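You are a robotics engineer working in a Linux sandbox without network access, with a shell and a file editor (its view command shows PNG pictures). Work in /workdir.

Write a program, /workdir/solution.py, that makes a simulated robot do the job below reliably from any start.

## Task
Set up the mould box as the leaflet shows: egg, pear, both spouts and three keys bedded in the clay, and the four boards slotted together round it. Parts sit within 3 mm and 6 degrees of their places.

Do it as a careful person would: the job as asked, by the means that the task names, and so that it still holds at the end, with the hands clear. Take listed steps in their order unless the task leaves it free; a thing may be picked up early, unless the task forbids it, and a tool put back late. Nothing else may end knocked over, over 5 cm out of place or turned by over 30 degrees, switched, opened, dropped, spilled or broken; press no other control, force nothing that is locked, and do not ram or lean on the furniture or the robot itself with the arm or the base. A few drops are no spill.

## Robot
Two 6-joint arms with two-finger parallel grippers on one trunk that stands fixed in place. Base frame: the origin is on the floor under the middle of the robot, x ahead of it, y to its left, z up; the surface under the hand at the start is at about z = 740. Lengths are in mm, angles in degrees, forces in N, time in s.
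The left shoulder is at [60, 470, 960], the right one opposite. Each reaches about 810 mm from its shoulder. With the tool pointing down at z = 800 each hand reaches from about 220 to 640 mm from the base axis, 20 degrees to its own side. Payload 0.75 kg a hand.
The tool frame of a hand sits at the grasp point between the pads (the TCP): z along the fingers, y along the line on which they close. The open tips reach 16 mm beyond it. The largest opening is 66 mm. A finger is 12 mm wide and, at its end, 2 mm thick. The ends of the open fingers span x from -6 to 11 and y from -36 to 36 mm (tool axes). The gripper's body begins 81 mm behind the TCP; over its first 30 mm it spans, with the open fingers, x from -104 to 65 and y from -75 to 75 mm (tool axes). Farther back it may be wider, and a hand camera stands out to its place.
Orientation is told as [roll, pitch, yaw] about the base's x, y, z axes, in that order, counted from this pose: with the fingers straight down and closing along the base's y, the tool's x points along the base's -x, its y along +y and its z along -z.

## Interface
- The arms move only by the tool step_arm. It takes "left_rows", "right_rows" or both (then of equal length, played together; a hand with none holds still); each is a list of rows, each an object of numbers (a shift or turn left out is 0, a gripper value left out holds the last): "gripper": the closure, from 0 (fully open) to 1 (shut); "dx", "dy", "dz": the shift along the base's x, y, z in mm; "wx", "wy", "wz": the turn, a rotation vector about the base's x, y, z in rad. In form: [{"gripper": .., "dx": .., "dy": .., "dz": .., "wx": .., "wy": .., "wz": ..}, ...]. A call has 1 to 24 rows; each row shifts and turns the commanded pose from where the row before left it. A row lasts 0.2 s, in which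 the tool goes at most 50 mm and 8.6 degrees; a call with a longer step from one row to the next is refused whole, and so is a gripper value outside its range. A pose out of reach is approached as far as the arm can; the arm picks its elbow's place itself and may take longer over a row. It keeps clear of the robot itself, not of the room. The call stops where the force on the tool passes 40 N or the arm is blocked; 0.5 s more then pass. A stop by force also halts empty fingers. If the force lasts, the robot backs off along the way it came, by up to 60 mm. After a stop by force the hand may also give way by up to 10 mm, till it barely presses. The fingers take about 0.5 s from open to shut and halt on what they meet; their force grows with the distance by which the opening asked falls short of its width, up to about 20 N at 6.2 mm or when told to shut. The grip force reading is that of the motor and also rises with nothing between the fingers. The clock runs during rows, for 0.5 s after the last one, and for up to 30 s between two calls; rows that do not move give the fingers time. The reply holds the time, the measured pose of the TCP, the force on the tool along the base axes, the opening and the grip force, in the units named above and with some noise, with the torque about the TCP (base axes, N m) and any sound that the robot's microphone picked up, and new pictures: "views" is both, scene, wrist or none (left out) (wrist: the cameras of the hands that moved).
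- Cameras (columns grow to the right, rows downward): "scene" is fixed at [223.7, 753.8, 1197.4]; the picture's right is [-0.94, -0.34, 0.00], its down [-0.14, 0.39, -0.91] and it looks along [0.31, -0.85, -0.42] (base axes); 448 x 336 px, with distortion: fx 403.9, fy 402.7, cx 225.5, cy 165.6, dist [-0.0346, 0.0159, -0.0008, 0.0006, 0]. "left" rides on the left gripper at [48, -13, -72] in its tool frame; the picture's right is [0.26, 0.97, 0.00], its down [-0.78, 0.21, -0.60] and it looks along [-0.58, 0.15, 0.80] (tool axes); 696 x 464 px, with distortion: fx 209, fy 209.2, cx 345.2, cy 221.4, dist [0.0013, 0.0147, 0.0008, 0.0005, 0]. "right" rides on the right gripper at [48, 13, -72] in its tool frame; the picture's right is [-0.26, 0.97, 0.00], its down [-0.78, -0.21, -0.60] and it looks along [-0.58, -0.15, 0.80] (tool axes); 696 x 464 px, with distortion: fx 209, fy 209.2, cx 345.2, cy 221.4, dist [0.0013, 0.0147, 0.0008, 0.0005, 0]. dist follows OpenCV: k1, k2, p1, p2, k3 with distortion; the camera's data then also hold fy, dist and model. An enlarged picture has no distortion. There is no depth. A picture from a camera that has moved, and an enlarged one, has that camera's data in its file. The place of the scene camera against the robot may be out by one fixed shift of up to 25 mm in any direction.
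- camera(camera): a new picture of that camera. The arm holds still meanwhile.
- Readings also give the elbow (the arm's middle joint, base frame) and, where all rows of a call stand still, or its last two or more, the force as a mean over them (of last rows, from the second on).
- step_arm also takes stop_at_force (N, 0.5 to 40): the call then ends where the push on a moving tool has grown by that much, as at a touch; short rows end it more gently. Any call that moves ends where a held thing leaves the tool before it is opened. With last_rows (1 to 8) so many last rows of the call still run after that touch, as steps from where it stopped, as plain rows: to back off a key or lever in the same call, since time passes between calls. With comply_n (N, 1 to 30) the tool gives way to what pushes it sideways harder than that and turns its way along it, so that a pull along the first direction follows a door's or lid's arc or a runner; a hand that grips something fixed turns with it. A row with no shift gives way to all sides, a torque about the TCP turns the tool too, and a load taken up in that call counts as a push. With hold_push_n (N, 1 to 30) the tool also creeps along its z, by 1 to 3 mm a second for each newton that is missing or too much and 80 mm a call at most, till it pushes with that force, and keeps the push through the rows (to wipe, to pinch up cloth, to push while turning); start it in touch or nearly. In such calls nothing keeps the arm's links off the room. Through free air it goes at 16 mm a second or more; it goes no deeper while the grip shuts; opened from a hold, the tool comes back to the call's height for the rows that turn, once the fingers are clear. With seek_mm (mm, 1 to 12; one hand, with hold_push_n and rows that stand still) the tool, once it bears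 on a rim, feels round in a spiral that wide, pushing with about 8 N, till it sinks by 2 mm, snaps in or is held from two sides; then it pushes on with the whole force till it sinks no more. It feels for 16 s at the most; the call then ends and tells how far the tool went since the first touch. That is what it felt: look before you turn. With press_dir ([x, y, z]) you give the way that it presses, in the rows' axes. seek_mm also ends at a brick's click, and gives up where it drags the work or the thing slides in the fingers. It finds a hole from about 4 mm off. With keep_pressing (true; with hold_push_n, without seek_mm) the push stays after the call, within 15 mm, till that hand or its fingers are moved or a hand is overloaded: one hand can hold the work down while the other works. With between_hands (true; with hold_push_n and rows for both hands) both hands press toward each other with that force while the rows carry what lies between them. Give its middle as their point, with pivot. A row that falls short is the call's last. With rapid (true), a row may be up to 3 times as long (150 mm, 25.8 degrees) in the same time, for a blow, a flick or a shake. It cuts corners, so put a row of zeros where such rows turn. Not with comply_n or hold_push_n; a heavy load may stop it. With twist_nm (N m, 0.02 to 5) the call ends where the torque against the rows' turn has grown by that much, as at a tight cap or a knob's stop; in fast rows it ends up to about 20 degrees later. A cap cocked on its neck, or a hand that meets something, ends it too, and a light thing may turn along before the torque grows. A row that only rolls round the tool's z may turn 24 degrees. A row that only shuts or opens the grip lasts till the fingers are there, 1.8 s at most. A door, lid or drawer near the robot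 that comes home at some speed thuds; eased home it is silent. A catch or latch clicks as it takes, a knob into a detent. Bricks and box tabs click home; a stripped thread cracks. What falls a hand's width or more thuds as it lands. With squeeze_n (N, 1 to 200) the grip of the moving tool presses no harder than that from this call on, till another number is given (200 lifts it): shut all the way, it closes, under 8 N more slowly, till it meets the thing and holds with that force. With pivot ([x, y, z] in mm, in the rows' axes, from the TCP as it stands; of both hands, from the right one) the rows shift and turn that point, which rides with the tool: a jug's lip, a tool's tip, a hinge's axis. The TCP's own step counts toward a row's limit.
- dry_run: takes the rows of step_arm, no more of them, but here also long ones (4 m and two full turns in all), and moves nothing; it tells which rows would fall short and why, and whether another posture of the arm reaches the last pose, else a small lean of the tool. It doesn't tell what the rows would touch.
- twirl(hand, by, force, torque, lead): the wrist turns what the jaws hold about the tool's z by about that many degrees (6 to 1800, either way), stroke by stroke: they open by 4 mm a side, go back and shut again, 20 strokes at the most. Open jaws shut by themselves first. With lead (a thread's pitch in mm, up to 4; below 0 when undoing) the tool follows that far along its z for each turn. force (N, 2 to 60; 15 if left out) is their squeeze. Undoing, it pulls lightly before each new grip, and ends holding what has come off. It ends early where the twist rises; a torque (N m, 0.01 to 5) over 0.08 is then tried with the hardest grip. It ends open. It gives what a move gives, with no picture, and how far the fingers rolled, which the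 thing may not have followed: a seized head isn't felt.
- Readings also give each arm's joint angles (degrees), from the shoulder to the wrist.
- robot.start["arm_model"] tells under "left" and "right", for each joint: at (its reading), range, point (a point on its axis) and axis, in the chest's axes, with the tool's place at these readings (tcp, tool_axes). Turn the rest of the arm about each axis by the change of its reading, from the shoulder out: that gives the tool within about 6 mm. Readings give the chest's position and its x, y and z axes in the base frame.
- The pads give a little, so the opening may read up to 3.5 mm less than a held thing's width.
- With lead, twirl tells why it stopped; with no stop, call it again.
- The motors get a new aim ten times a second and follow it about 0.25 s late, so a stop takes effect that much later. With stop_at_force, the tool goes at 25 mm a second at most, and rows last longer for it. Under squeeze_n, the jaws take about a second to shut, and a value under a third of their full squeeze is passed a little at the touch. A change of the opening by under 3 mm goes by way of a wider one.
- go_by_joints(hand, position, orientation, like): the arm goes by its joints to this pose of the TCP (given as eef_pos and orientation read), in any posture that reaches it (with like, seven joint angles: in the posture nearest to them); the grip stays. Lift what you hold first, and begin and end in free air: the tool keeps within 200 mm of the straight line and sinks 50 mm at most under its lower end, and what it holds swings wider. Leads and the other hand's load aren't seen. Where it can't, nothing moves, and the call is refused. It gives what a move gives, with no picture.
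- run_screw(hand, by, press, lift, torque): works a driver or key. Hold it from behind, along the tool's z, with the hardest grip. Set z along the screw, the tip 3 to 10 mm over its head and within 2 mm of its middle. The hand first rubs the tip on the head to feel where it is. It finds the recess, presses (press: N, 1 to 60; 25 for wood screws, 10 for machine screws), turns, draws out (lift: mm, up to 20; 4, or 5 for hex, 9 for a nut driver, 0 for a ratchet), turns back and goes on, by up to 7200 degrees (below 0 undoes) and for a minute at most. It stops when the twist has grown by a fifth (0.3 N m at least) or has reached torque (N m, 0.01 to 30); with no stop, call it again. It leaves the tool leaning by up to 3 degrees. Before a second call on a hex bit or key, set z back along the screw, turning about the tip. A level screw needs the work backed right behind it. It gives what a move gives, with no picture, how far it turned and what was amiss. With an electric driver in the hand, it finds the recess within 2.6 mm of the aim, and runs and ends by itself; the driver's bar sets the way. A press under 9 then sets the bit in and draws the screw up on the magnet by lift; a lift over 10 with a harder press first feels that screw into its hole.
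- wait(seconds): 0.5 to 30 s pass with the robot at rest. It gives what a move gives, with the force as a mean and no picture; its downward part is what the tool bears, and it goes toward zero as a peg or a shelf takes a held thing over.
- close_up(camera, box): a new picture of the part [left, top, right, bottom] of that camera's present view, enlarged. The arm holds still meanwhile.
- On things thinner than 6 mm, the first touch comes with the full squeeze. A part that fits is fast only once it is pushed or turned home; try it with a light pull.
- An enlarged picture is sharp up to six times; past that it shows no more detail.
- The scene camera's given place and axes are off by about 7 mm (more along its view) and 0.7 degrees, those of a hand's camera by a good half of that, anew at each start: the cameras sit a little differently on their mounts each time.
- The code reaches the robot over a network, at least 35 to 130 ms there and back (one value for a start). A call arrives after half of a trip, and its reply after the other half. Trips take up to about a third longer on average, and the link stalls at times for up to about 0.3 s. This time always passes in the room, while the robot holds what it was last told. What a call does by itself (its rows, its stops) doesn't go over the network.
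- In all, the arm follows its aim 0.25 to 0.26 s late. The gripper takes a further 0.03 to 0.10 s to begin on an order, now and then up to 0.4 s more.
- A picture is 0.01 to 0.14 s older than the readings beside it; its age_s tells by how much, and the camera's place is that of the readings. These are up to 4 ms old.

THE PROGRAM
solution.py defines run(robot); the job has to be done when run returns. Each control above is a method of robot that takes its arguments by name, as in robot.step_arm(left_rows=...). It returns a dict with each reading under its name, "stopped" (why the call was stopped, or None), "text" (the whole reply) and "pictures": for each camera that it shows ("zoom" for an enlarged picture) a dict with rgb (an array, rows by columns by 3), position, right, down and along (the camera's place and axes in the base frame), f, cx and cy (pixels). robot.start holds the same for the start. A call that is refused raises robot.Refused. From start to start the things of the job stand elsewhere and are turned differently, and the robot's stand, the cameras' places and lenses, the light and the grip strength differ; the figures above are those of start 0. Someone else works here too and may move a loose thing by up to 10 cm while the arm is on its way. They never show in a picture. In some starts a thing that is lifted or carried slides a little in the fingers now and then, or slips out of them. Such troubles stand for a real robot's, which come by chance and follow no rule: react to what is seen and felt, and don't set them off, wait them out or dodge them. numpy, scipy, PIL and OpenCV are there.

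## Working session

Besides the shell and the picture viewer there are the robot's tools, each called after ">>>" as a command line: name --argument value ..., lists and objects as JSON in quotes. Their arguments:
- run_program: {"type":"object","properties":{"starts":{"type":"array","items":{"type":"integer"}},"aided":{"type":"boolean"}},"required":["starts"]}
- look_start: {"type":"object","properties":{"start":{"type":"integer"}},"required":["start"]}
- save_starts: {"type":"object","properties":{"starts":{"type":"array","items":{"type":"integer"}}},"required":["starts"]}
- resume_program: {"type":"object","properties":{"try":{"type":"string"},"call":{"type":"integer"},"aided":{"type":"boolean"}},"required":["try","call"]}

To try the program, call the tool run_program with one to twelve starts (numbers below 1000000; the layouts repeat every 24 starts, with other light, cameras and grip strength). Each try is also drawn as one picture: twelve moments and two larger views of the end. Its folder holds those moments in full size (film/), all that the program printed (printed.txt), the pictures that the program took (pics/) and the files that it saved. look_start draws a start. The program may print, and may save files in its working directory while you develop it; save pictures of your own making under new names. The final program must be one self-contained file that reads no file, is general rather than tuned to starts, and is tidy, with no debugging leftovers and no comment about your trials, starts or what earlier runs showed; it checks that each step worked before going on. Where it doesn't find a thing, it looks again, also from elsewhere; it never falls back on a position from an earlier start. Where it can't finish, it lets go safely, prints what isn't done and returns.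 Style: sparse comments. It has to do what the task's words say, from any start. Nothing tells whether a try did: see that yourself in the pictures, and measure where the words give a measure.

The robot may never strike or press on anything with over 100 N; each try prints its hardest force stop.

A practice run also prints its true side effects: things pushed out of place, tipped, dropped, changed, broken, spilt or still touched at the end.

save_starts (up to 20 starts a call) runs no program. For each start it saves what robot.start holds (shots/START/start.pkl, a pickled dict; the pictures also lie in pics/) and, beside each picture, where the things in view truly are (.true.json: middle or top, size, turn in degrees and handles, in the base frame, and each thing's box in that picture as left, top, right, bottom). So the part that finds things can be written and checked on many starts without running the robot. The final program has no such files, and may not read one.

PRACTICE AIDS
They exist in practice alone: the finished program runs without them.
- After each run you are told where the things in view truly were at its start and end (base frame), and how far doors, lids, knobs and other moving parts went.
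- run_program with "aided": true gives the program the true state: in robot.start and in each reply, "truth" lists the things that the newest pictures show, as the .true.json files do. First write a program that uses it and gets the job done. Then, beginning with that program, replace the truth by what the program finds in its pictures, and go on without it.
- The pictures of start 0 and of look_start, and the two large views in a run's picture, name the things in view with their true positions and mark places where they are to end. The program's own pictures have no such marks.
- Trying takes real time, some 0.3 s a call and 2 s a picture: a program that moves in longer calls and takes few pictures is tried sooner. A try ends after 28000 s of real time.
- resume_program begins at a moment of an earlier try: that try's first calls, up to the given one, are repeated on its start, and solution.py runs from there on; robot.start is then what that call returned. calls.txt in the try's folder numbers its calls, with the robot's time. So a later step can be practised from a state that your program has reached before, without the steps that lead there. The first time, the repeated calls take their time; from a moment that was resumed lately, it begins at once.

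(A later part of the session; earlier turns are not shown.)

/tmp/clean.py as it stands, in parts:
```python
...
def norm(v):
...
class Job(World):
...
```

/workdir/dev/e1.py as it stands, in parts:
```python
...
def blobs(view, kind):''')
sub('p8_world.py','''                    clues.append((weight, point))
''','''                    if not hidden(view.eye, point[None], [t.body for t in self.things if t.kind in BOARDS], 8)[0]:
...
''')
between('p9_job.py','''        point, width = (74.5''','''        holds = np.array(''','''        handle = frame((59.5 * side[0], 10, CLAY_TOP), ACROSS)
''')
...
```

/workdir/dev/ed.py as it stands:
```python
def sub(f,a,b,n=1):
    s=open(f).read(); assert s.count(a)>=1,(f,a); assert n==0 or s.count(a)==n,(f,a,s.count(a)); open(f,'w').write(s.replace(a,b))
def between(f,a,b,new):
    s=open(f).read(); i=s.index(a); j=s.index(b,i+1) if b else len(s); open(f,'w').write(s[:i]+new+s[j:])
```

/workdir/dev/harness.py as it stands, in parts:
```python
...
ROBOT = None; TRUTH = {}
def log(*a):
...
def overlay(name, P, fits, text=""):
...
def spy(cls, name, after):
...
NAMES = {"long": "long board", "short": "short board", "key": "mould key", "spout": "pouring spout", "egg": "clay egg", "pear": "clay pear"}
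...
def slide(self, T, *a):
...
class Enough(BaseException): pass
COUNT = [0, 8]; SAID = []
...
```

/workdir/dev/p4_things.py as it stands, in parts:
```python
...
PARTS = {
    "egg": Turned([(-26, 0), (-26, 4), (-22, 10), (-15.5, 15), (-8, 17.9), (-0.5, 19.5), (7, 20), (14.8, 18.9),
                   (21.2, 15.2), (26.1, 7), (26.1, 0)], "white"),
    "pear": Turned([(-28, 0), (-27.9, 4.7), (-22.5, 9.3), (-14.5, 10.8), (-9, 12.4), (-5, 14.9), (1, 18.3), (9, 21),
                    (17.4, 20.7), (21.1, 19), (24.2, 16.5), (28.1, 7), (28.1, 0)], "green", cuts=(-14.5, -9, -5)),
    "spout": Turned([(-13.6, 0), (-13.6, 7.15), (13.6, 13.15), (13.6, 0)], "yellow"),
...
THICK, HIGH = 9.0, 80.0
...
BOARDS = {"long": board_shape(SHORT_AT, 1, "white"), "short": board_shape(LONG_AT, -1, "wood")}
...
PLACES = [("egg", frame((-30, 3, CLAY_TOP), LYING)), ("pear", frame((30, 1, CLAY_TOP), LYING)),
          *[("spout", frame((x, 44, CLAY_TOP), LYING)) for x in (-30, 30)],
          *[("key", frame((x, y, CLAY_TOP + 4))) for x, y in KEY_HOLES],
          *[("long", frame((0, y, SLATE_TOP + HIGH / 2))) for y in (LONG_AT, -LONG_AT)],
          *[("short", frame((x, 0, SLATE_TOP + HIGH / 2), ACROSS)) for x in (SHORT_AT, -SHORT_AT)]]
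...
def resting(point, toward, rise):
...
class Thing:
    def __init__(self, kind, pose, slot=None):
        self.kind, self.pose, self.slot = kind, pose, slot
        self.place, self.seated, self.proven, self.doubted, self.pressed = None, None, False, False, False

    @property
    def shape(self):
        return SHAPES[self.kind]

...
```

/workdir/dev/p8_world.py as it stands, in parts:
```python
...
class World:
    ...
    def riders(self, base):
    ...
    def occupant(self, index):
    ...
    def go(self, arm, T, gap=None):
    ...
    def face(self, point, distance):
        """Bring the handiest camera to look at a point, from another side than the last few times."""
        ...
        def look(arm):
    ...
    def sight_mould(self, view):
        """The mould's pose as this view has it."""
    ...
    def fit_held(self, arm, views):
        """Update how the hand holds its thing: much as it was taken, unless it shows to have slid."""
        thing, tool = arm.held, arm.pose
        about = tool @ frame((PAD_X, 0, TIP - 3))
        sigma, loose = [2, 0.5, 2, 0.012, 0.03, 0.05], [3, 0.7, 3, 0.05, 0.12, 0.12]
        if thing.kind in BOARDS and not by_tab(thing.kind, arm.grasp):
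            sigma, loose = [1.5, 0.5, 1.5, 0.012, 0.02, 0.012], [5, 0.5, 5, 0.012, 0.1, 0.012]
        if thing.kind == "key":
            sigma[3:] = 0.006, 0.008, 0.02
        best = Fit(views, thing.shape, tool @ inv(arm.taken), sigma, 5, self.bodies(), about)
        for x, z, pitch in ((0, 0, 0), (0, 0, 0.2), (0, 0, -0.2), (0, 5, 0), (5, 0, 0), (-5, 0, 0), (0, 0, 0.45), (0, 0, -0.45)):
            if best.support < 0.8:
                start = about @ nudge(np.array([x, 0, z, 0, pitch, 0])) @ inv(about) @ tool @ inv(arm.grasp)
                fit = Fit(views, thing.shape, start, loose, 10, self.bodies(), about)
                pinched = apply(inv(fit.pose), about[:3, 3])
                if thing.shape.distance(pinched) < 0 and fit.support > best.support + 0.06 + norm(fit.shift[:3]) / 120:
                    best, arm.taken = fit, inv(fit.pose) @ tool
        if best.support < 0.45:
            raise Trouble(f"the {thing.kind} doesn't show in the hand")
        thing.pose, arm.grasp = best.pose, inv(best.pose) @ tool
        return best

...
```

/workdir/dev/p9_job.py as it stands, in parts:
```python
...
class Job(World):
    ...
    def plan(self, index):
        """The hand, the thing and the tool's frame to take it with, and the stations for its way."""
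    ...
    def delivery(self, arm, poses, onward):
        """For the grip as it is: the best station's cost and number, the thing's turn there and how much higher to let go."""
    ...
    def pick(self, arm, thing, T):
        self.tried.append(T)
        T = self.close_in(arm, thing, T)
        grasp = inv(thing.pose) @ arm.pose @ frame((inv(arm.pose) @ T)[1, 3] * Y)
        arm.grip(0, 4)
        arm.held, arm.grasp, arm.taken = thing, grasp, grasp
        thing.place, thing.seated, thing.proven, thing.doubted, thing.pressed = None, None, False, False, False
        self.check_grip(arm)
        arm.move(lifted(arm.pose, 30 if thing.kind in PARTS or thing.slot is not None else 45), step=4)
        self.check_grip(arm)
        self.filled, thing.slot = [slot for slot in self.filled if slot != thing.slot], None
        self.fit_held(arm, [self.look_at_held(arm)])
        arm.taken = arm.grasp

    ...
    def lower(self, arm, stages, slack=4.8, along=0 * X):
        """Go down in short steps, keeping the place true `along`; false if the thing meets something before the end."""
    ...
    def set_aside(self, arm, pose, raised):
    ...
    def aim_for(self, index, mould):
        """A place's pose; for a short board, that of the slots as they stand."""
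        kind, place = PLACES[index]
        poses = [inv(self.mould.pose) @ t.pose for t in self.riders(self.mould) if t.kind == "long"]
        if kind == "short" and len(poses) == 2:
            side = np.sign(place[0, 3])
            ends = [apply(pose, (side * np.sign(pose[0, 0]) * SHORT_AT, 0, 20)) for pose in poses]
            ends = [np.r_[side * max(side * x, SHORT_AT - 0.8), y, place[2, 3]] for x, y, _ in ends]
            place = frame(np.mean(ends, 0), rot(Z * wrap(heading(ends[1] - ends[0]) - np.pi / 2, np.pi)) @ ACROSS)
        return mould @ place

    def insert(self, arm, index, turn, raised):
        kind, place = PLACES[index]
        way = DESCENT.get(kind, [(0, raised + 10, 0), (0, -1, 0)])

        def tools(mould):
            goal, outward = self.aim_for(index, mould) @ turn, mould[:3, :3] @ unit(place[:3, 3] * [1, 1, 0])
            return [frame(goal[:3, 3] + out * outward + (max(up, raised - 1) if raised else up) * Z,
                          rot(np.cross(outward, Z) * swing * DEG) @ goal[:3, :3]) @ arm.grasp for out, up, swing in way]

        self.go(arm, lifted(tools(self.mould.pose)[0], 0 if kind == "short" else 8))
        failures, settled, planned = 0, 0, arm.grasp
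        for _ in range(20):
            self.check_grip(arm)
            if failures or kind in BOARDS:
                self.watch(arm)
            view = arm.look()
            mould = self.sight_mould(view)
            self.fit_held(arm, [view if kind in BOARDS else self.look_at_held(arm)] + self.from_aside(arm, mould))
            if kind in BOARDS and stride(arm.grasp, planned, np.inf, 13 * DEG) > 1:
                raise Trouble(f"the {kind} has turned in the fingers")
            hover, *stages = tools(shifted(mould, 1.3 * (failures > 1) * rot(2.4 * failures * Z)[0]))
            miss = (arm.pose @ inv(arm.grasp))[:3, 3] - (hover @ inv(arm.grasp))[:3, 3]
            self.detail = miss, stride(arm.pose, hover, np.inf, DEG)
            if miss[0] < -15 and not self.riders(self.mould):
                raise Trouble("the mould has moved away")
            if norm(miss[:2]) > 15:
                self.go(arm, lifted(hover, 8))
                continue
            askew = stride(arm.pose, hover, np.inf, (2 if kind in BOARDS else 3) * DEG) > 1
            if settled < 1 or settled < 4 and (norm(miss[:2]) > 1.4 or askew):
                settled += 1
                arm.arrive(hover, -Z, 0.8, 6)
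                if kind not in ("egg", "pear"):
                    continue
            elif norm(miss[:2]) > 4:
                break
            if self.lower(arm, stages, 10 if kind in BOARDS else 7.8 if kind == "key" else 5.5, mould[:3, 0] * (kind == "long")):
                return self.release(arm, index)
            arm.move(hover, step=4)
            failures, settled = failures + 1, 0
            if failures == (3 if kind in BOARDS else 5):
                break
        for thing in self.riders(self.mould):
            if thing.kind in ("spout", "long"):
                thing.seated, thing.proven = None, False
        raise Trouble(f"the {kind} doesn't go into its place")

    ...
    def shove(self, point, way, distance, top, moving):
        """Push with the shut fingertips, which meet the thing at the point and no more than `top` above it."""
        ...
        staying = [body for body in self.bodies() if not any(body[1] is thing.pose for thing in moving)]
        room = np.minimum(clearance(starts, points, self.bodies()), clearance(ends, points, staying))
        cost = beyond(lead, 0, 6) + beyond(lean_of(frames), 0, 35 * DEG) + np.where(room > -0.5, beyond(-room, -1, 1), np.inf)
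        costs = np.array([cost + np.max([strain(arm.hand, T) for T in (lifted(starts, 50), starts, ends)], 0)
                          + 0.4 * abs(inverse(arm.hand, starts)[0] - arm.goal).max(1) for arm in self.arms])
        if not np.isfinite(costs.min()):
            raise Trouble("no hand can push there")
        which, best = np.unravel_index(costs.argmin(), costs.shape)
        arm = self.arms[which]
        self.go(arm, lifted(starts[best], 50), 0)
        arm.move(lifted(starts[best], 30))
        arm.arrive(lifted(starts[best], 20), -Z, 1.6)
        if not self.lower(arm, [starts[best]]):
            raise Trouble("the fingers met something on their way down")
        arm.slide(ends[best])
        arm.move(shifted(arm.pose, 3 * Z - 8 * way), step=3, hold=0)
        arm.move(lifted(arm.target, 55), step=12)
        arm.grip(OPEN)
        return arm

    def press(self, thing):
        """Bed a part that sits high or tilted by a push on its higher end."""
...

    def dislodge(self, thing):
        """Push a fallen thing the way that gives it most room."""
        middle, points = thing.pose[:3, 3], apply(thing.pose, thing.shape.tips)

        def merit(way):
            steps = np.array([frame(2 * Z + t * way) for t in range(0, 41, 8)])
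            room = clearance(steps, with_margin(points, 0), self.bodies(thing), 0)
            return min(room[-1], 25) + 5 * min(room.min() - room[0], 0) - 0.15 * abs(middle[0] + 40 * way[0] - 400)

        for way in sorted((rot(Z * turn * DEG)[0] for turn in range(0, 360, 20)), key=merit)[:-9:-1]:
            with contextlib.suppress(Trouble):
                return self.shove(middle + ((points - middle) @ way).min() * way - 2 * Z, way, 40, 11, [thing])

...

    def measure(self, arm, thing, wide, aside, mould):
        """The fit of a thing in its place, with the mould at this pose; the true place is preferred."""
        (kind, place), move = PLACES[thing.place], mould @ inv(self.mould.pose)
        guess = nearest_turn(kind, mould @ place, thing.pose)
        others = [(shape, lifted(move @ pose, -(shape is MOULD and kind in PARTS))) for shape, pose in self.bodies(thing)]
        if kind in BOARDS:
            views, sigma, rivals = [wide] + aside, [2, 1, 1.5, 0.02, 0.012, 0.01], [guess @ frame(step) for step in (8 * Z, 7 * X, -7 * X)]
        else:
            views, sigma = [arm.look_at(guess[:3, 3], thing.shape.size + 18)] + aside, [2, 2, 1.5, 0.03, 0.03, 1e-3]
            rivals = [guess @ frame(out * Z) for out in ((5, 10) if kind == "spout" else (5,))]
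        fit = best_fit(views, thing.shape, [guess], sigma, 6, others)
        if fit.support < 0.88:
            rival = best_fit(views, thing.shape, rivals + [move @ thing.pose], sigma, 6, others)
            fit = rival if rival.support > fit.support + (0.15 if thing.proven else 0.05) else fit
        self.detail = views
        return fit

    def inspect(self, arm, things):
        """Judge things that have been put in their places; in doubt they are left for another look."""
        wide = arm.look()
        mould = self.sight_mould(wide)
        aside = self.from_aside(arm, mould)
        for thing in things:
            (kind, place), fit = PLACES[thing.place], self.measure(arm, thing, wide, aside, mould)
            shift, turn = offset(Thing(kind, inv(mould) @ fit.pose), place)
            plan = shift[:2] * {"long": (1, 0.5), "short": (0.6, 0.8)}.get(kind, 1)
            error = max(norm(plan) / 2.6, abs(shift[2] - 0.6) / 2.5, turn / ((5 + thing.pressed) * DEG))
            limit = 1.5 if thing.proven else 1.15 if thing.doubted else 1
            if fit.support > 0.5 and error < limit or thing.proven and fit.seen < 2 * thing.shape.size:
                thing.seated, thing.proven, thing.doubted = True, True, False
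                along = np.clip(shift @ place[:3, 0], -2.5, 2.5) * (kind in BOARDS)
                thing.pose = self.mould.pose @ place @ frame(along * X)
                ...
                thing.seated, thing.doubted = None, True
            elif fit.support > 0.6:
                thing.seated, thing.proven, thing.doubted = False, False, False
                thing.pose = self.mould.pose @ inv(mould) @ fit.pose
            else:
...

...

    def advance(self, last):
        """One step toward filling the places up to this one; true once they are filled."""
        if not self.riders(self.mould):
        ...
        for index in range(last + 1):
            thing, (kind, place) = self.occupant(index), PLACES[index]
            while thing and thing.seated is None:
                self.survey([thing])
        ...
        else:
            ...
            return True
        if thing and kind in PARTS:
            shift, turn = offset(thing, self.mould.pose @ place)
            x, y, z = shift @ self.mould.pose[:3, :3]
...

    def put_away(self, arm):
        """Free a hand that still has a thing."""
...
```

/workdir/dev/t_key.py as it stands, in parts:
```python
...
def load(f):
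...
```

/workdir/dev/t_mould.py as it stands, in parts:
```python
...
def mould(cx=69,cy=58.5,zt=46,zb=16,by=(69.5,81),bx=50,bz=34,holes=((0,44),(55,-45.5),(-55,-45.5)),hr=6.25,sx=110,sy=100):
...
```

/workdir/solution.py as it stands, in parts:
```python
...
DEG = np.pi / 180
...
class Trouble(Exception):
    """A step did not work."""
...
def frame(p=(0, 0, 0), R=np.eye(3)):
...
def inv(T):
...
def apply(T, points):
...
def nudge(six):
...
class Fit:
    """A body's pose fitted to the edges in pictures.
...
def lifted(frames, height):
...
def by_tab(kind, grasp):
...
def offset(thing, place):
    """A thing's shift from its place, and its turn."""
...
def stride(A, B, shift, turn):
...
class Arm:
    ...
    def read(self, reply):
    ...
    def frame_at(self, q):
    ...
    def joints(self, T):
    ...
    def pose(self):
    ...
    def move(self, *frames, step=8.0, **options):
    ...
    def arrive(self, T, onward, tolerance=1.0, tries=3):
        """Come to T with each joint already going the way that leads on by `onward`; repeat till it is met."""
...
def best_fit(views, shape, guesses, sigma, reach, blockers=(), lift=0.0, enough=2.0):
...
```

```bash
cd /workdir; cp -r dev dev_bak10; cp solution.py clean_045.py; cd dev; cat > /tmp/e.py <<'E'
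from ed import *
sub('p4_things.py','''        self.kind, self.pose, self.slot = kind, pose, slot
''','''        self.kind, self.pose, self.slot, self.pushes = kind, pose, slot, 0
''')
sub('p8_world.py','''        for x, z, pitch in ((0, 0, 0), (0, 0, 0.2), (0, 0, -0.2), (0, 5, 0), (5, 0, 0), (-5, 0, 0), (0, 0, 0.45), (0, 0, -0.45)):
            if best.support < 0.8:
                start = about @ nudge(np.array([x, 0, z, 0, pitch, 0])) @ inv(about) @ tool @ inv(arm.grasp)
''','''        slips = [(0, 0, 0), (0, 0, 0.2), (0, 0, -0.2), (0, 5, 0), (5, 0, 0), (-5, 0, 0), (0, 0, 0.45), (0, 0, -0.45)]
        if thing.kind == "key":
            slips += [(0, 0, pitch) for pitch in (0.9, -0.9, 1.4, -1.4)]
        starts = [about @ nudge(np.array([x, 0, z, 0, pitch, 0])) @ inv(about) @ tool @ inv(arm.grasp) for x, z, pitch in slips]
        if thing.kind in BOARDS and len(views) > 1:
            starts += [starts[0] @ frame(along * X) for along in (15, -15)]
        for start in starts:
            if best.support < 0.8:
''')
f='p9_job.py'
sub(f,'''        self.go(arm, lifted(tools(self.mould.pose)[0], 0 if kind == "short" else 8))
''','''        def approach(hover):
            self.go(arm, arm.frame_at(arm.raised(arm.joints(hover), 16 if kind == "short" else 8)))

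        approach(tools(self.mould.pose)[0])
''')
sub(f,'''                self.go(arm, lifted(hover, 8))
''','''                approach(hover)
''')
sub(f,'''            if kind in BOARDS and stride(arm.grasp, planned, np.inf, 13 * DEG) > 1:
''','''            if stride(arm.grasp, planned, np.inf, (13 if kind in BOARDS else 45) * DEG) > 1:
''')
sub(f,'''        arm = self.arms[which]
        self.go(arm, lifted(starts[best], 50), 0)
        arm.move(lifted(starts[best], 30))
        arm.arrive(lifted(starts[best], 20), -Z, 1.6)
        if not self.lower(arm, [starts[best]]):
            raise Trouble("the fingers met something on their way down")
        arm.slide(ends[best])
''','''        arm, start, end, mould = self.arms[which], starts[best], ends[best], self.mould.pose
        self.go(arm, lifted(start, 50), 0)
        if moving[0].kind in BOARDS and moving[0].place is not None:
            start, end = self.sight_mould(arm.look()) @ inv(mould) @ np.array([start, end])
        arm.move(lifted(start, 30))
        arm.arrive(lifted(start, 20), -Z, 1.6)
        if not self.lower(arm, [start]):
            raise Trouble("the fingers met something on their way down")
        arm.slide(end)
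''')
sub(f,'''    def dislodge(self, thing):
''','''    def square_up(self, board, off):
        """Push back a board that is `off` along the mould: a long one by its end, a short one by its face."""
        place, way = PLACES[board.place][1], -np.sign(off) * X
        reach, height, extra = (board.shape.half, 29, 1) if board.kind == "long" else (THICK / 2, 0, 2.5)
        point = apply(self.mould.pose, place[:3, 3] - (abs(off) + reach) * way + height * Z)
        board.pushes += 1
        self.shove(point, self.mould.pose[:3, :3] @ way, abs(off) + extra, HIGH / 2 - height, self.standing())

    def dislodge(self, thing):
''')
sub(f,'''    def measure(self, arm, thing, wide, aside, mould):
''','''    def toppled(self, view, place, others):
        """The fit of a key that lies across its hole, if that shows better than one that stands in it."""
        upright = Fit([view], PARTS["key"], place, [2, 2, 1.5, 0.03, 0.03, 1e-3], 6, others)
        if upright.support < 0.84:
            guesses = [resting(place[:3, 3] + 6 * Z, toward, 0) for toward in np.arange(10) * np.pi / 5]
            lying = best_fit([view], PARTS["key"], guesses, [4, 4, 4, 0.15, 0.15, 1e-3], 8, others)
            if lying.support > max(upright.support + 0.07, 0.65) and abs(lying.pose[2, 2]) < 0.5:
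                return lying

    def measure(self, arm, thing, wide, aside, mould):
''')
sub(f,'''        self.detail = views
        return fit
''','''        self.detail = views
        return kind == "key" and self.toppled(views[0], guess, others) or fit
''')
sub(f,'''            elif fit.support > 0.6:
''','''            elif fit.support > (0.55 if kind in BOARDS else 0.6):
''')
sub(f,'''    def advance(self, last):
''','''    def standing(self, kinds=BOARDS):
        return [thing for thing in self.riders(self.mould) if thing.kind in kinds]

    def unsettle(self):
        """The boards on the mould may have been moved, and need a new look."""
        for board in self.standing():
            board.seated = None

    def mend(self, thing):
        """Push a thing home that is nearly in its place; false if it has to be taken out."""
        kind, place = PLACES[thing.place]
        (x, y, z), turn = offset(Thing(kind, inv(self.mould.pose) @ thing.pose), place)
        if kind in BOARDS:
            outward = x * np.sign(place[0, 3]) if kind == "short" else abs(x) * bool(self.standing(["short"]))
            if outward < 2 or abs(y) > 5 or z > 6 or turn > 8 * DEG or thing.pushes > 3:
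                return False
            self.square_up(thing, x)
            self.unsettle()
        elif kind == "spout" and abs(x) < 4 and y > 1 and z < 3 and turn < 15 * DEG:
            thing.seated = None
            point = apply(self.mould.pose, place[:3, 3] + [0, y + 13.6, 1.5])
            self.inspect(self.shove(point, -self.mould.pose[:3, 1], y + 2.2, 11, [thing]), [thing])
        elif np.hypot(x, y) < 4 and turn < 55 * DEG and not thing.pressed:
            self.inspect(self.press(thing), [thing])
        else:
            return False
        return True

    def carry(self, index):
        """Take a thing one stage toward this place; a short board that bars a long one's way is taken out first."""
        kind, shorts = PLACES[index][0], self.standing(["short"])
        barred = kind == "long" and shorts
        arm, thing, T, (poses, _, onward) = self.plan(shorts[0].place if barred else index)
        self.pick(arm, thing, T)
        if barred:
            return self.put_away(arm)
        onward[0] = 99 * by_tab(kind, arm.grasp)
        station, turn, raised = self.delivery(arm, poses, onward)
        if station:
            self.set_aside(arm, poses[station] @ turn, raised)
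        else:
            self.insert(arm, index, turn, raised)
            self.inspect(arm, [thing])

    def advance(self, last):
''')
s=open(f).read()
a=s.index('''        if thing and kind in PARTS:
            shift, turn = offset(thing, self.mould.pose @ place)'''); b=s.index('    def put_away')
s=s[:a]+'''        try:
            if not (thing and self.mend(thing)):
                self.carry(index)
        except Trouble:
            self.unsettle()
            raise

'''+s[b:]
s=s.replace('''            thing, (kind, place) = self.occupant(index), PLACES[index]
            while''','''            thing = self.occupant(index)
            while''')
s=s.replace('''        for thing in self.riders(self.mould):
            if thing.kind in ("spout", "long"):
                thing.seated, thing.proven = None, False
''','''        for thing in self.standing(["spout", "long"]):
            thing.seated, thing.proven = None, False
''')
s=s.replace('''        poses = [inv(self.mould.pose) @ t.pose for t in self.riders(self.mould) if t.kind == "long"]
''','''        poses = [inv(self.mould.pose) @ board.pose for board in self.standing(["long"])]
''')
s=s.replace('''        thing.place, thing.seated, thing.proven, thing.doubted, thing.pressed = None, None, False, False, False
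''','''        thing.unplace()
''')
open(f,'w').write(s)
sub('p4_things.py','''        self.kind, self.pose, self.slot, self.pushes = kind, pose, slot, 0
        self.place, self.seated, self.proven, self.doubted, self.pressed = None, None, False, False, False
''','''        self.kind, self.pose, self.slot = kind, pose, slot
        self.unplace()

    def unplace(self):
        self.place, self.seated, self.proven, self.doubted, self.pressed, self.pushes = None, None, False, False, False, 0
''')
E
PYTHONPATH=. python3 /tmp/e.py; grep -n "Enough" harness.py; sed -n 1,30p harness.py; cat x_dropfull.py | head -40; cat build.py; grep -n "^def spy" -A10 harness.py
```

```text
130:class Enough(BaseException): pass
136:    if COUNT[0] >= COUNT[1] or SAID[-2:] == [str(error)] * 2 and "not found" in str(error): raise Enough(str(error))


# ======================= development only
import pickle, os, io, time as _time
np.set_printoptions(precision=1, suppress=True, linewidth=200)
LOG = open("log.txt", "w", buffering=1)
class Counting:
    def __init__(s, robot): s.r, s.n, s.t, s.start, s.Refused, s.last = robot, 0, 0., robot.start, robot.Refused, robot.start; s.pics = 0
    def __getattr__(s, name):
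        f = getattr(s.r, name)
        def call(**k):
            s.n += 1
            r = f(**k); s.t = r.get("time_s", s.t) or s.t; s.last = r; s.pics += len(r.get("pictures") or {})
            for t in r.get("truth") or []: TRUTH[t["name"]] = [u for u in r["truth"] if u["name"] == t["name"]]
            return r
        return call
ROBOT = None; TRUTH = {}
def log(*a):
    print("%3d %5.0f" % (ROBOT.n, ROBOT.t), *[("%.2f" % v if isinstance(v, (float, np.floating)) else v) for v in a], file=LOG)
def six(T): return as_six(T) / [1, 1, 1, DEG, DEG, DEG]
def overlay(name, P, fits, text=""):
    im = P.rgb[..., ::-1].clip(0, 255).astype("u1").copy()
    for f in fits:
        if f is not None and hasattr(f, "detail"):
            for uv, g in zip(P.project(f.detail[0]), f.detail[1]):
                if abs(uv).max() < 3000: cv2.circle(im, (int(uv[0] * 4), int(uv[1] * 4)), 5, (255, 60, 0) if g > .2 else (0, 0, 255), -1, cv2.LINE_AA, 2)
    t = "%d %s %s" % (ROBOT.n, name, text + " ".join("%.2f" % f.support for f in fits if f is not None))
    cv2.putText(im, t, (5, 24), 0, .8, (0, 0, 0), 4); cv2.putText(im, t, (5, 24), 0, .8, (0, 255, 255), 2)
    cv2.imwrite("o%03d_%s.jpg" % (ROBOT.n, name), im, [cv2.IMWRITE_JPEG_QUALITY, 80])
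def spy(cls, name, after):
arm_inject(BOARDS); COUNT[1] = 12
import sys,os,base64,pickle,zlib
PARTS='p1_math p2a_colour p2_shapes p3_fit p4_things p5_plan p6_arm p7_find p8_world p9_job'.split()
s=''.join(open(f'/workdir/dev/{p}.py').read() for p in PARTS)
args=[a for a in sys.argv[1:] if ':' not in a]; res=[a for a in sys.argv[1:] if ':' in a]
if args:
    s+=open('/workdir/dev/harness.py').read()
    if res:
        d,k=res[0].split(':'); d='/workdir/runs/'+d; n=int(d.split('start')[1].split('_')[0])
        if os.path.exists(d+'/lenses.pkl'): L=open(d+'/lenses.pkl','rb').read()
        else:
            P=pickle.load(open(f'/workdir/shots/{n}/start.pkl','rb'))['pictures']
            L=pickle.dumps({c:{**p,'rgb':0*p['rgb']} for c,p in P.items()})
        enc=lambda b: repr(base64.b64encode(zlib.compress(b)))
        s+=f"STATE = {enc(open(f'{d}/state_{k}.pkl','rb').read())}\nLENSES = {enc(L)}\n"
        print([l.split()[0] for l in open(d+'/log.txt') if l.split()[2:]==['checkpoint',k]])
    s+=''.join(open(f'/workdir/dev/{p}.py').read() for p in args)
else:
    s=''.join(l for l in s.splitlines(True) if 'self.detail' not in l)
compile(s,'solution.py','exec'); open('/workdir/solution.py','w').write(s); print(len(s.splitlines()),'lines')
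30:def spy(cls, name, after):
31-    f = getattr(cls, name)
32-    def g(self, *a, **k):
33-        r = f(self, *a, **k); after(self, r, *a, **k); return r
34-    setattr(cls, name, g)
35-def _s(self, r, view, *a, **k):
36-    if r: overlay("mould", view, [r]); log("mould", view.arm.hand if hasattr(view, "arm") else "scene", r.support, r.seen, six(inv(self.mould.pose @ CLAY_MIDDLE) @ r.pose @ CLAY_MIDDLE))
37-spy(World, "fit_mould", _s)
38-def _s(self, r, view, *a, **k): overlay("rack", view, [r]); log("rack", r.support, r.seen, six(r.pose))
39-spy(World, "fit_rack", _s)
40-def _s(self, r, arm): log("mount", arm.hand, six(arm.mount))
```

```bash
cd /workdir; python3 - <<'E'
import json
P={s:json.load(open(f'runs/{r}_start{s}/pics/000_left.json'))['position'] for r,s in (('042',170),('042',171),('042',173),('042',175))}
print(P)
plan={170:(7,7,True),171:(8,11,True),173:(7,6,False),175:(8,8,False)}
open('dev/x_shift.py','w').write('''
PLANNED = %r
_adv2 = Job.advance
def advance2(self, index):
    if ROBOT.t > 1750: raise Enough("time")
    if index == 10 and PLANNED:
        for at, (which, far, told) in PLANNED:
            if norm(np.array(at) - ROBOT.start["pictures"]["left"]["position"]) < 1.5:
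                PLANNED.clear()
                b = self.occupant(which); place = PLACES[which][1]
                log("INJECT", which, far, told)
                self.shove(apply(self.mould.pose, place[:3, 3] - b.shape.half * X + 29 * Z), self.mould.pose[:3, 0], far, 11, self.standing())
                log("INJECTED", [(t["centre"]) for n in ("long", "short") for t in TRUTH.get(NAMES[n], [])])
                if told: self.unsettle()
                break
    return _adv2(self, index)
Job.advance = advance2
def _s(self, r, board, off): log("SQUARED", board.kind, board.place, off)
spy(Job, "square_up", _s)
def _s(self, r, *a):
    if r: log("TOPPLED", r.support)
spy(Job, "toppled", _s)
COUNT[1] = 8
''' % [(P[s],plan[s]) for s in P])
E
python3 dev/build.py && cp solution.py /tmp/clean.py && python3 /tmp/unused.py; python3 -m pyflakes solution.py 2>&1 | head; awk 'length>140' solution.py | wc -l; python3 dev/build.py x_shift x_all; sed -n 128,140p dev/harness.py
```

```text
{170: [295.5, 71.1, 1074.9], 171: [286.4, 101.0, 1074.1], 173: [297.6, 57.4, 1061.3], 175: [296.1, 62.3, 1100.2]}
2351 lines
[('run', 2343)]
139 0 117897
python3.13: No module named pyflakes
0
2559 lines
    pickle.dump(KEPT, open("kept.pkl", "wb")); pickle.dump(MOVES, open("moves.pkl", "wb"))
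STATE = None
class Enough(BaseException): pass
COUNT = [0, 8]; SAID = []
def troubled(error):
    log("TROUBLE", error); COUNT[0] += 1
    if not isinstance(error, Trouble): print("CRASH", __import__("traceback").format_exc()[-900:])
    SAID.append(str(error))
    if COUNT[0] >= COUNT[1] or SAID[-2:] == [str(error)] * 2 and "not found" in str(error): raise Enough(str(error))
def begin(robot):
    global ROBOT
    import base64, zlib
    ROBOT = Counting(robot)
```

>>> run_program --starts '[196,198,170,171,173,175]' --aided true

```text
start 196: the program ran to its end; ended at 835 s after 497 calls; force stops 0; side effects: none; picture: runs/046_start196/film.png
truly, at the start (base frame, mm): mould board middle [516.0, -65.0, 763.0], turned 83.0 degrees; clay egg middle [629.0, -329.0, 759.0], turned 156.0 degrees; pouring spout middle [463.0, -295.0, 774.0], turned -90.0 degrees; clay pear middle [529.0, -450.0, 757.0], turned 7.0 degrees; pouring spout middle [463.0, -405.0, 774.0], turned -90.0 degrees; mould key middle [338.0, -123.0, 753.0], turned 55.0 degrees; mould key middle [258.0, -224.0, 753.0], turned -42.0 degrees; mould key middle [348.0, -477.0, 753.0], turned 171.0 degrees; long board middle [451.0, 259.0, 788.0], turned -125.0 degrees; short board middle [488.0, 232.0, 788.0], turned -125.0 degrees; long board middle [526.0, 206.0, 788.0], turned -125.0 degrees; short board middle [564.0, 180.0, 788.0], turned -125.0 degrees; board rack middle [507.0, 219.0, 754.0], turned -125.0 degrees; model rest middle [450.0, -320.0, 755.0], turned -90.0 degrees; key block middle [555.0, -285.0, 748.0], turned -90.0 degrees
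truly, at the end (base frame, mm): mould board middle [472.0, -63.0, 763.0], turned 81.0 degrees; clay egg middle [465.0, -92.0, 786.0], turned 82.0 degrees; pouring spout middle [424.0, -86.0, 785.0], turned 81.0 degrees; clay pear middle [476.0, -33.0, 786.0], turned 82.0 degrees; pouring spout middle [434.0, -27.0, 785.0], turned 82.0 degrees; mould key middle [428.0, -57.0, 790.0], turned 19.0 degrees; mould key middle [507.0, -123.0, 790.0], turned -119.0 degrees; mould key middle [523.0, -16.0, 790.0], turned -76.0 degrees; long board middle [409.0, -54.0, 798.0], turned -98.0 degrees; short board middle [482.0, 9.0, 798.0], turned -8.0 degrees; long board middle [534.0, -72.0, 798.0], turned -98.0 degrees; short board middle [461.0, -135.0, 798.0], turned 171.0 degrees; model rest middle [449.0, -321.0, 755.0], turned -90.0 degrees
DONE []
497 834.9 168 cpu 72 MB 239

start 198: the program ran to its end; ended at 879 s after 539 calls; force stops 0; side effects: none; picture: runs/046_start198/film.png
truly, at the start (base frame, mm): mould board middle [570.0, 29.0, 763.0], turned 177.0 degrees; clay egg middle [626.0, -271.0, 759.0], turned -96.0 degrees; pouring spout middle [478.0, -216.0, 774.0], turned -87.0 degrees; clay pear middle [355.0, -207.0, 757.0], turned 146.0 degrees; pouring spout middle [483.0, -326.0, 774.0], turned -87.0 degrees; mould key middle [623.0, -181.0, 753.0], turned -171.0 degrees; mould key middle [419.0, -435.0, 753.0], turned -175.0 degrees; mould key middle [388.0, -315.0, 753.0], turned 55.0 degrees; long board middle [474.0, 271.0, 788.0], turned -96.0 degrees; short board middle [520.0, 266.0, 788.0], turned -96.0 degrees; long board middle [566.0, 261.0, 788.0], turned -96.0 degrees; short board middle [611.0, 256.0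, 788.0], turned -96.0 degrees; model rest middle [466.0, -242.0, 755.0], turned -87.0 degrees; key block middle [555.0, -235.0, 748.0], turned -90.0 degrees; board rack middle [543.0, 263.0, 754.0], turned -96.0 degrees
truly, at the end (base frame, mm): mould board middle [449.0, 41.0, 763.0], turned 171.0 degrees; clay egg middle [478.0, 34.0, 786.0], turned 172.0 degrees; pouring spout middle [413.0, 2.0, 785.0], turned 172.0 degrees; clay pear middle [419.0, 45.0, 786.0], turned 172.0 degrees; pouring spout middle [472.0, -6.0, 785.0], turned 171.0 degrees; mould key middle [508.0, 77.0, 790.0], turned -52.0 degrees; mould key middle [442.0, -2.0, 790.0], turned 168.0 degrees; mould key middle [402.0, 93.0, 790.0], turned 26.0 degrees; long board middle [441.0, -21.0, 798.0], turned -8.0 degrees; short board middle [377.0, 52.0, 798.0], turned -98.0 degrees; long board middle [458.0, 104.0, 798.0], turned -8.0 degrees; short board middle [521.0, 31.0, 798.0], turned -98.0 degrees
Trying again: the key can't be put down as it is held
Trying again: the short has moved
DONE []
539 879.0 181 cpu 74 MB 233

start 170: the program ran to its end; ended at 1035 s after 595 calls; force stops 0; side effects: none; picture: runs/046_start170/film.png
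truly, at the start (base frame, mm): mould board middle [465.0, 6.0, 763.0], turned 12.0 degrees; clay egg middle [687.0, -168.0, 759.0], turned -143.0 degrees; pouring spout middle [461.0, -236.0, 774.0], turned -91.0 degrees; clay pear middle [375.0, -275.0, 757.0], turned -17.0 degrees; pouring spout middle [458.0, -346.0, 774.0], turned -91.0 degrees; mould key middle [667.0, -228.0, 753.0], turned -159.0 degrees; mould key middle [588.0, -257.0, 753.0], turned 42.0 degrees; mould key middle [261.0, -313.0, 753.0], turned -96.0 degrees; long board middle [538.0, 304.0, 788.0], turned -117.0 degrees; short board middle [579.0, 283.0, 788.0], turned -117.0 degrees; long board middle [620.0, 262.0, 788.0], turned -117.0 degrees; short board middle [661.0, 241.0, 788.0], turned -117.0 degrees; model rest middle [447.0, -260.0, 755.0], turned -91.0 degrees; key block middle [538.0, -233.0, 748.0], turned -97.0 degrees; board rack middle [600.0, 273.0, 754.0], turned -117.0 degrees
truly, at the end (base frame, mm): mould board middle [465.0, 6.0, 763.0], turned 12.0 degrees; clay egg middle [435.0, 3.0, 786.0], turned 11.0 degrees; pouring spout middle [426.0, 44.0, 785.0], turned 12.0 degrees; clay pear middle [494.0, 13.0, 786.0], turned 12.0 degrees; pouring spout middle [485.0, 56.0, 785.0], turned 11.0 degrees; mould key middle [455.0, 49.0, 790.0], turned -167.0 degrees; long board middle [451.0, 68.0, 798.0], turned 12.0 degrees; short board middle [536.0, 22.0, 798.0], turned -78.0 degrees; long board middle [477.0, -55.0, 798.0], turned -168.0 degrees; short board middle [392.0, -9.0, 798.0], turned 102.0 degrees
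DONE []
595 1034.6 181 cpu 83 MB 238

start 171: the program ran to its end; ended at 1229 s after 658 calls; force stops 0; side effects: none; picture: runs/046_start171/film.png
truly, at the start (base frame, mm): mould board middle [523.0, 16.0, 763.0], turned -95.0 degrees; clay egg middle [636.0, -209.0, 759.0], turned -148.0 degrees; pouring spout middle [467.0, -211.0, 774.0], turned -82.0 degrees; clay pear middle [353.0, 61.0, 757.0], turned 64.0 degrees; pouring spout middle [483.0, -320.0, 774.0], turned -82.0 degrees; mould key middle [660.0, -344.0, 753.0], turned -142.0 degrees; mould key middle [411.0, -428.0, 753.0], turned 162.0 degrees; mould key middle [295.0, -254.0, 753.0], turned -18.0 degrees; long board middle [440.0, 298.0, 788.0], turned -104.0 degrees; short board middle [485.0, 286.0, 788.0], turned -104.0 degrees; long board middle [529.0, 275.0, 788.0], turned -104.0 degrees; short board middle [574.0, 264.0, 788.0], turned -104.0 degrees; model rest middle [457.0, -238.0, 755.0], turned -82.0 degrees; board rack middle [507.0, 281.0, 754.0], turned -104.0 degrees; key block middle [555.0, -235.0, 748.0], turned -90.0 degrees
truly, at the end (base frame, mm): mould board middle [483.0, 29.0, 763.0], turned -95.0 degrees; clay egg middle [488.0, 59.0, 786.0], turned 84.0 degrees; pouring spout middle [530.0, 56.0, 785.0], turned -95.0 degrees; clay pear middle [481.0, -1.0, 786.0], turned -102.0 degrees; pouring spout middle [524.0, -4.0, 785.0], turned -94.0 degrees; mould key middle [527.0, 25.0, 790.0], turned -141.0 degrees; mould key middle [434.0, -20.0, 790.0], turned 158.0 degrees; mould key middle [443.0, 87.0, 790.0], turned 101.0 degrees; long board middle [420.0, 35.0, 798.0], turned 85.0 degrees; short board middle [476.0, -44.0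, 798.0], turned -5.0 degrees; long board middle [545.0, 24.0, 798.0], turned -95.0 degrees; short board middle [490.0, 102.0, 798.0], turned -5.0 degrees
Trying again: the right arm stopped: stopped in row 8 (right hand): the held thing left the tool; the commanded pose is now the measured one
Trying again: the pear has moved
Trying again: the long is not in the hand
Trying again: the long can't be put down as it is held
DONE []
658 1228.9 207 cpu 124 MB 348

start 173: the program ran to its end; ended at 960 s after 558 calls; force stops 0; side effects: none; picture: runs/046_start173/film.png
truly, at the start (base frame, mm): mould board middle [513.0, 1.0, 763.0], turned -89.0 degrees; clay egg middle [409.0, -338.0, 759.0], turned -12.0 degrees; pouring spout middle [471.0, -222.0, 774.0], turned -84.0 degrees; clay pear middle [411.0, -448.0, 757.0], turned 41.0 degrees; pouring spout middle [482.0, -331.0, 774.0], turned -84.0 degrees; mould key middle [347.0, -75.0, 753.0], turned 60.0 degrees; mould key middle [623.0, -151.0, 753.0], turned 101.0 degrees; mould key middle [547.0, -345.0, 749.0], turned -175.0 degrees; long board middle [400.0, 237.0, 788.0], turned -77.0 degrees; short board middle [445.0, 247.0, 788.0], turned -77.0 degrees; long board middle [490.0, 257.0, 788.0], turned -77.0 degrees; short board middle [535.0, 267.0, 788.0], turned -77.0 degrees; board rack middle [468.0, 252.0, 754.0], turned -77.0 degrees; model rest middle [460.0, -248.0, 755.0], turned -84.0 degrees; key block middle [551.0, -204.0, 748.0], turned -88.0 degrees
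truly, at the end (base frame, mm): mould board middle [466.0, -5.0, 763.0], turned -90.0 degrees; clay egg middle [469.0, 25.0, 786.0], turned -91.0 degrees; pouring spout middle [511.0, 25.0, 785.0], turned -90.0 degrees; clay pear middle [466.0, -35.0, 787.0], turned -88.0 degrees; pouring spout middle [511.0, -35.0, 785.0], turned -90.0 degrees; mould key middle [422.0, -59.0, 790.0], turned 42.0 degrees; mould key middle [510.0, -6.0, 790.0], turned 120.0 degrees; mould key middle [422.0, 48.0, 790.0], turned -104.0 degrees; long board middle [529.0, -5.0, 798.0], turned 90.0 degrees; short board middle [466.0, -78.0, 798.0], turned 180.0 degrees; long board middle [403.0, -5.0, 798.0], turned -90.0 degrees; short board middle [467.0, 68.0, 798.0], turned 0.0 degrees
Trying again: the long can't be put down as it is held
DONE []
558 959.8 184 cpu 75 MB 239

start 175: the program ran to its end; ended at 1010 s after 597 calls; force stops 0; side effects: none; picture: runs/046_start175/film.png
truly, at the start (base frame, mm): mould board middle [471.0, -107.0, 763.0], turned -90.0 degrees; clay egg middle [645.0, -321.0, 759.0], turned -40.0 degrees; pouring spout middle [444.0, -342.0, 774.0], turned -89.0 degrees; clay pear middle [375.0, -241.0, 757.0], turned 171.0 degrees; pouring spout middle [446.0, -452.0, 774.0], turned -89.0 degrees; mould key middle [627.0, 85.0, 753.0], turned -116.0 degrees; mould key middle [676.0, -207.0, 753.0], turned -95.0 degrees; mould key middle [625.0, -184.0, 753.0], turned -124.0 degrees; long board middle [345.0, 173.0, 788.0], turned -93.0 degrees; short board middle [391.0, 171.0, 788.0], turned -93.0 degrees; long board middle [437.0, 168.0, 788.0], turned -93.0 degrees; short board middle [483.0, 166.0, 788.0],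 turned -93.0 degrees; model rest middle [431.0, -367.0, 755.0], turned -89.0 degrees; key block middle [555.0, -335.0, 748.0], turned -90.0 degrees; board rack middle [414.0, 170.0, 754.0], turned -93.0 degrees
truly, at the end (base frame, mm): mould board middle [471.0, -107.0, 763.0], turned -90.0 degrees; clay egg middle [474.0, -77.0, 786.0], turned -92.0 degrees; pouring spout middle [516.0, -77.0, 785.0], turned -91.0 degrees; clay pear middle [472.0, -137.0, 786.0], turned -92.0 degrees; pouring spout middle [514.0, -138.0, 785.0], turned -90.0 degrees; mould key middle [427.0, -53.0, 790.0], turned -110.0 degrees; mould key middle [427.0, -161.0, 790.0], turned -115.0 degrees; mould key middle [515.0, -108.0, 790.0], turned -103.0 degrees; long board middle [534.0, -106.0, 798.0], turned -90.0 degrees; short board middle [471.0, -180.0, 798.0], turned 0.0 degrees; long board middle [408.0, -106.0, 798.0], turned -90.0 degrees; short board middle [471.0, -33.0, 798.0], turned 0.0 degrees; model rest middle [430.0, -369.0, 755.0], turned -89.0 degrees
Trying again: the key has moved
Trying again: the key has moved
Trying again: the key has turned in the fingers
DONE []
597 1010.2 198 cpu 90 MB 238
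```

```bash
cd /workdir; python3 dev/build.py; for s in 170 171 173 175; do echo == $s; grep -a -A40 "INJECT " runs/046_start$s/log.txt | grep -a "INJECT\|SQUARED\| set \|TROUBLE" | cut -c1-170; done; grep -a "TOPPLED" runs/046_start*/log.txt; grep -a -B22 "turned in the fingers" runs/046_start175/log.txt | cut -c1-190
```

```text
2351 lines
== 170
476   823 INJECT 7 7 True
490   849 INJECTED [[455.0, 68.0, 798.0], [479.0, -56.0, 798.0], [538.0, 22.0, 798.0], [592.0, 276.0, 788.0]]
494   853 set 7 long None 0.83 off [ 4.   0.4 -0.4] turn 0.25 2
497   856 set 7 long True 0.75 off [ 3.4 -0.  -0.1] turn 0.44 2
501   867 set 8 long True 0.83 off [-1.  -0.3  1.3] turn 0.33 2
505   878 set 9 short True 0.90 off [ 1.2  0.1 -0.2] turn 1.58 2
== 171
557  1040 INJECT 8 11 True
569  1060 INJECTED [[419.0, 26.0, 798.0], [545.0, 24.0, 798.0], [475.0, -48.0, 798.0], [570.0, 264.0, 788.0]]
575  1074 set 7 long True 0.72 off [ 0.2 -0.4 -0.1] turn 0.62 2
578  1077 set 8 long None 0.83 off [9.9 0.  0. ] turn 0.23 2
583  1092 set 8 long False 0.70 off [ 9.2 -0.2  0.2] turn 0.25 2
596  1119 SQUARED long 8 9.21
600  1122 set 7 long True 0.77 off [ 0.  -0.3  0.1] turn 0.57 2
603  1126 set 8 long True 0.88 off [ 0.2 -0.   0.1] turn 0.40 2
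607  1137 set 9 short True 0.78 off [ 0.1 -0.2  0.2] turn 1.13 2
== 173
490   829 INJECT 7 6 False
505   860 INJECTED [[529.0, -9.0, 798.0], [403.0, -5.0, 798.0], [466.0, -80.0, 798.0], [535.0, 268.0, 788.0]]
544   938 set 10 short True 0.87 off [-0.4  0.6 -0.1] turn 0.52 2
548   946 set 7 long True 0.85 off [-0.5 -0.1 -0.1] turn 0.25 2
548   946 set 9 short True 0.90 off [ 0.1 -0.  -0. ] turn 0.61 2
548   946 set 8 long True 0.97 off [ 0.  -0.2  0.2] turn 0.27 2
548   946 set 10 short True 0.89 off [-0.   0.5  0.2] turn 0.26 2
549   946 set 0 egg True 0.95 off [-0.1 -0.   0.4] turn 2.97 2
== 175
505   841 INJECT 8 8 False
519   866 INJECTED [[534.0, -107.0, 798.0], [408.0, -113.0, 798.0], [470.0, -183.0, 798.0], [483.0, 166.0, 788.0]]
578   981 set 10 short True 0.88 off [-1.8 -0.7 -0.1] turn 0.51 2
269   412 checkpoint 6
269   412 === plan 6 key left cost 3.82 1 at [613.4  92.  763.1] lean 40 to -60 camx -60
274   427 part key 0.89 39.78 [575.4  35.6 749.6] 76.54 0.34
274   427 refit support 0.89 39.78
274   427 refit key [575.4  35.6 749.6]
274   427 TROUBLE the key has moved
276   431 === plan 6 key left cost 13.81 40 at [573.8  43.1 761.7] lean 42 to -85 camx 64
280   447 part key 0.71 104.99 [577.5  40.8 755.2] -90.44 89.90
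280   447 refit support 0.86 90.42
280   447 refit key [577.2  39.2 757.1]
280   447 TROUBLE the key has moved
282   450 === plan 6 key left cost 11.18 40 at [575.6  47.8 768.1] lean 48 to -82 camx 82
284   458 part key 0.71 105.22 [577.6  40.8 754.9] -106.37 89.81
284   458 refit support 0.85 92.60
284   458 refit key [577.9  38.9 757. ]
287   464 arrive True [-2.3 -0.7 -0.3] [-0.1 -0.8  0.4] way [-1.  1. -1.  1. -1. -1.] trim [0.01, 0.06, 0.0, -0.25, -0.09, 0.02]
291   471 held key 1 0.68 71.22 gap 18.10 at [ 1.4  0.4 13.3] axis [0.707, 0.005, -0.708] shift [-0.8  0.5  0.4 -0.   0.1 -0.2] one [-0.9  3.5  0. ] 0.56
291   471 delivery station 0 of 40 raised 0.54 at [409.3 -52.2 798.5] lean 45 to -7 camx -6
294   480 mould left 0.85 1332.56 [ 0.1 -1.1  1.4 -0.6  0.1 -0.1]
296   480 mould scene 0.75 1658.53 [-0.5  1.3  0.8 -0.5  0.5  0.2]
296   480 held key 2 0.76 156.29 gap 17.90 at [ 5.8 -0.5 12.3] axis [-0.715, 0.055, -0.697] shift [ 2.7 -0.9 -2.1  1.1 10.5 -3.1] one [ 0.  -0.  -0.2] 0.71
296   480   truth: est-true [-1.2 -1.6  1.4] est [-52.2 -43.6  72.4] tilt 96
296   480 TROUBLE the key has turned in the fingers
```

```bash
cd /workdir; grep -c "log(\|overlay(\|detail\|TRUTH\|truth\|open(" solution.py; grep -n "log(\|overlay(\|detail\|TRUTH\|truth\|open(" solution.py | head; cp solution.py clean_047.py; cp -r dev dev_bak11; tail -12 solution.py
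```

```text
3
164:    r, g, b = np.moveaxis(np.log(np.maximum(rgb, 0) + 8) + 0.2 * (rgb / 255)**4, -1, 0)
504:        merit = np.log(total + 0.1) @ weight - 0.5 * (((steps + self.shift) / sigma)**2).sum(1)
1174:            found.append(((0.1 + ground) * np.exp(-np.log(share)**2 / 2), middle))
                step()


def run(robot):
    job = Job(robot)
    try:
        job.work()
    except Exception as error:
        print(f"Giving up: {error}")
    job.stand_down()
    missing = [kind for index, (kind, _) in enumerate(PLACES) if not job.is_filled(index)]
    print(f"Not in place: {', '.join(missing)}" if missing else "The mould box is set up.")
```

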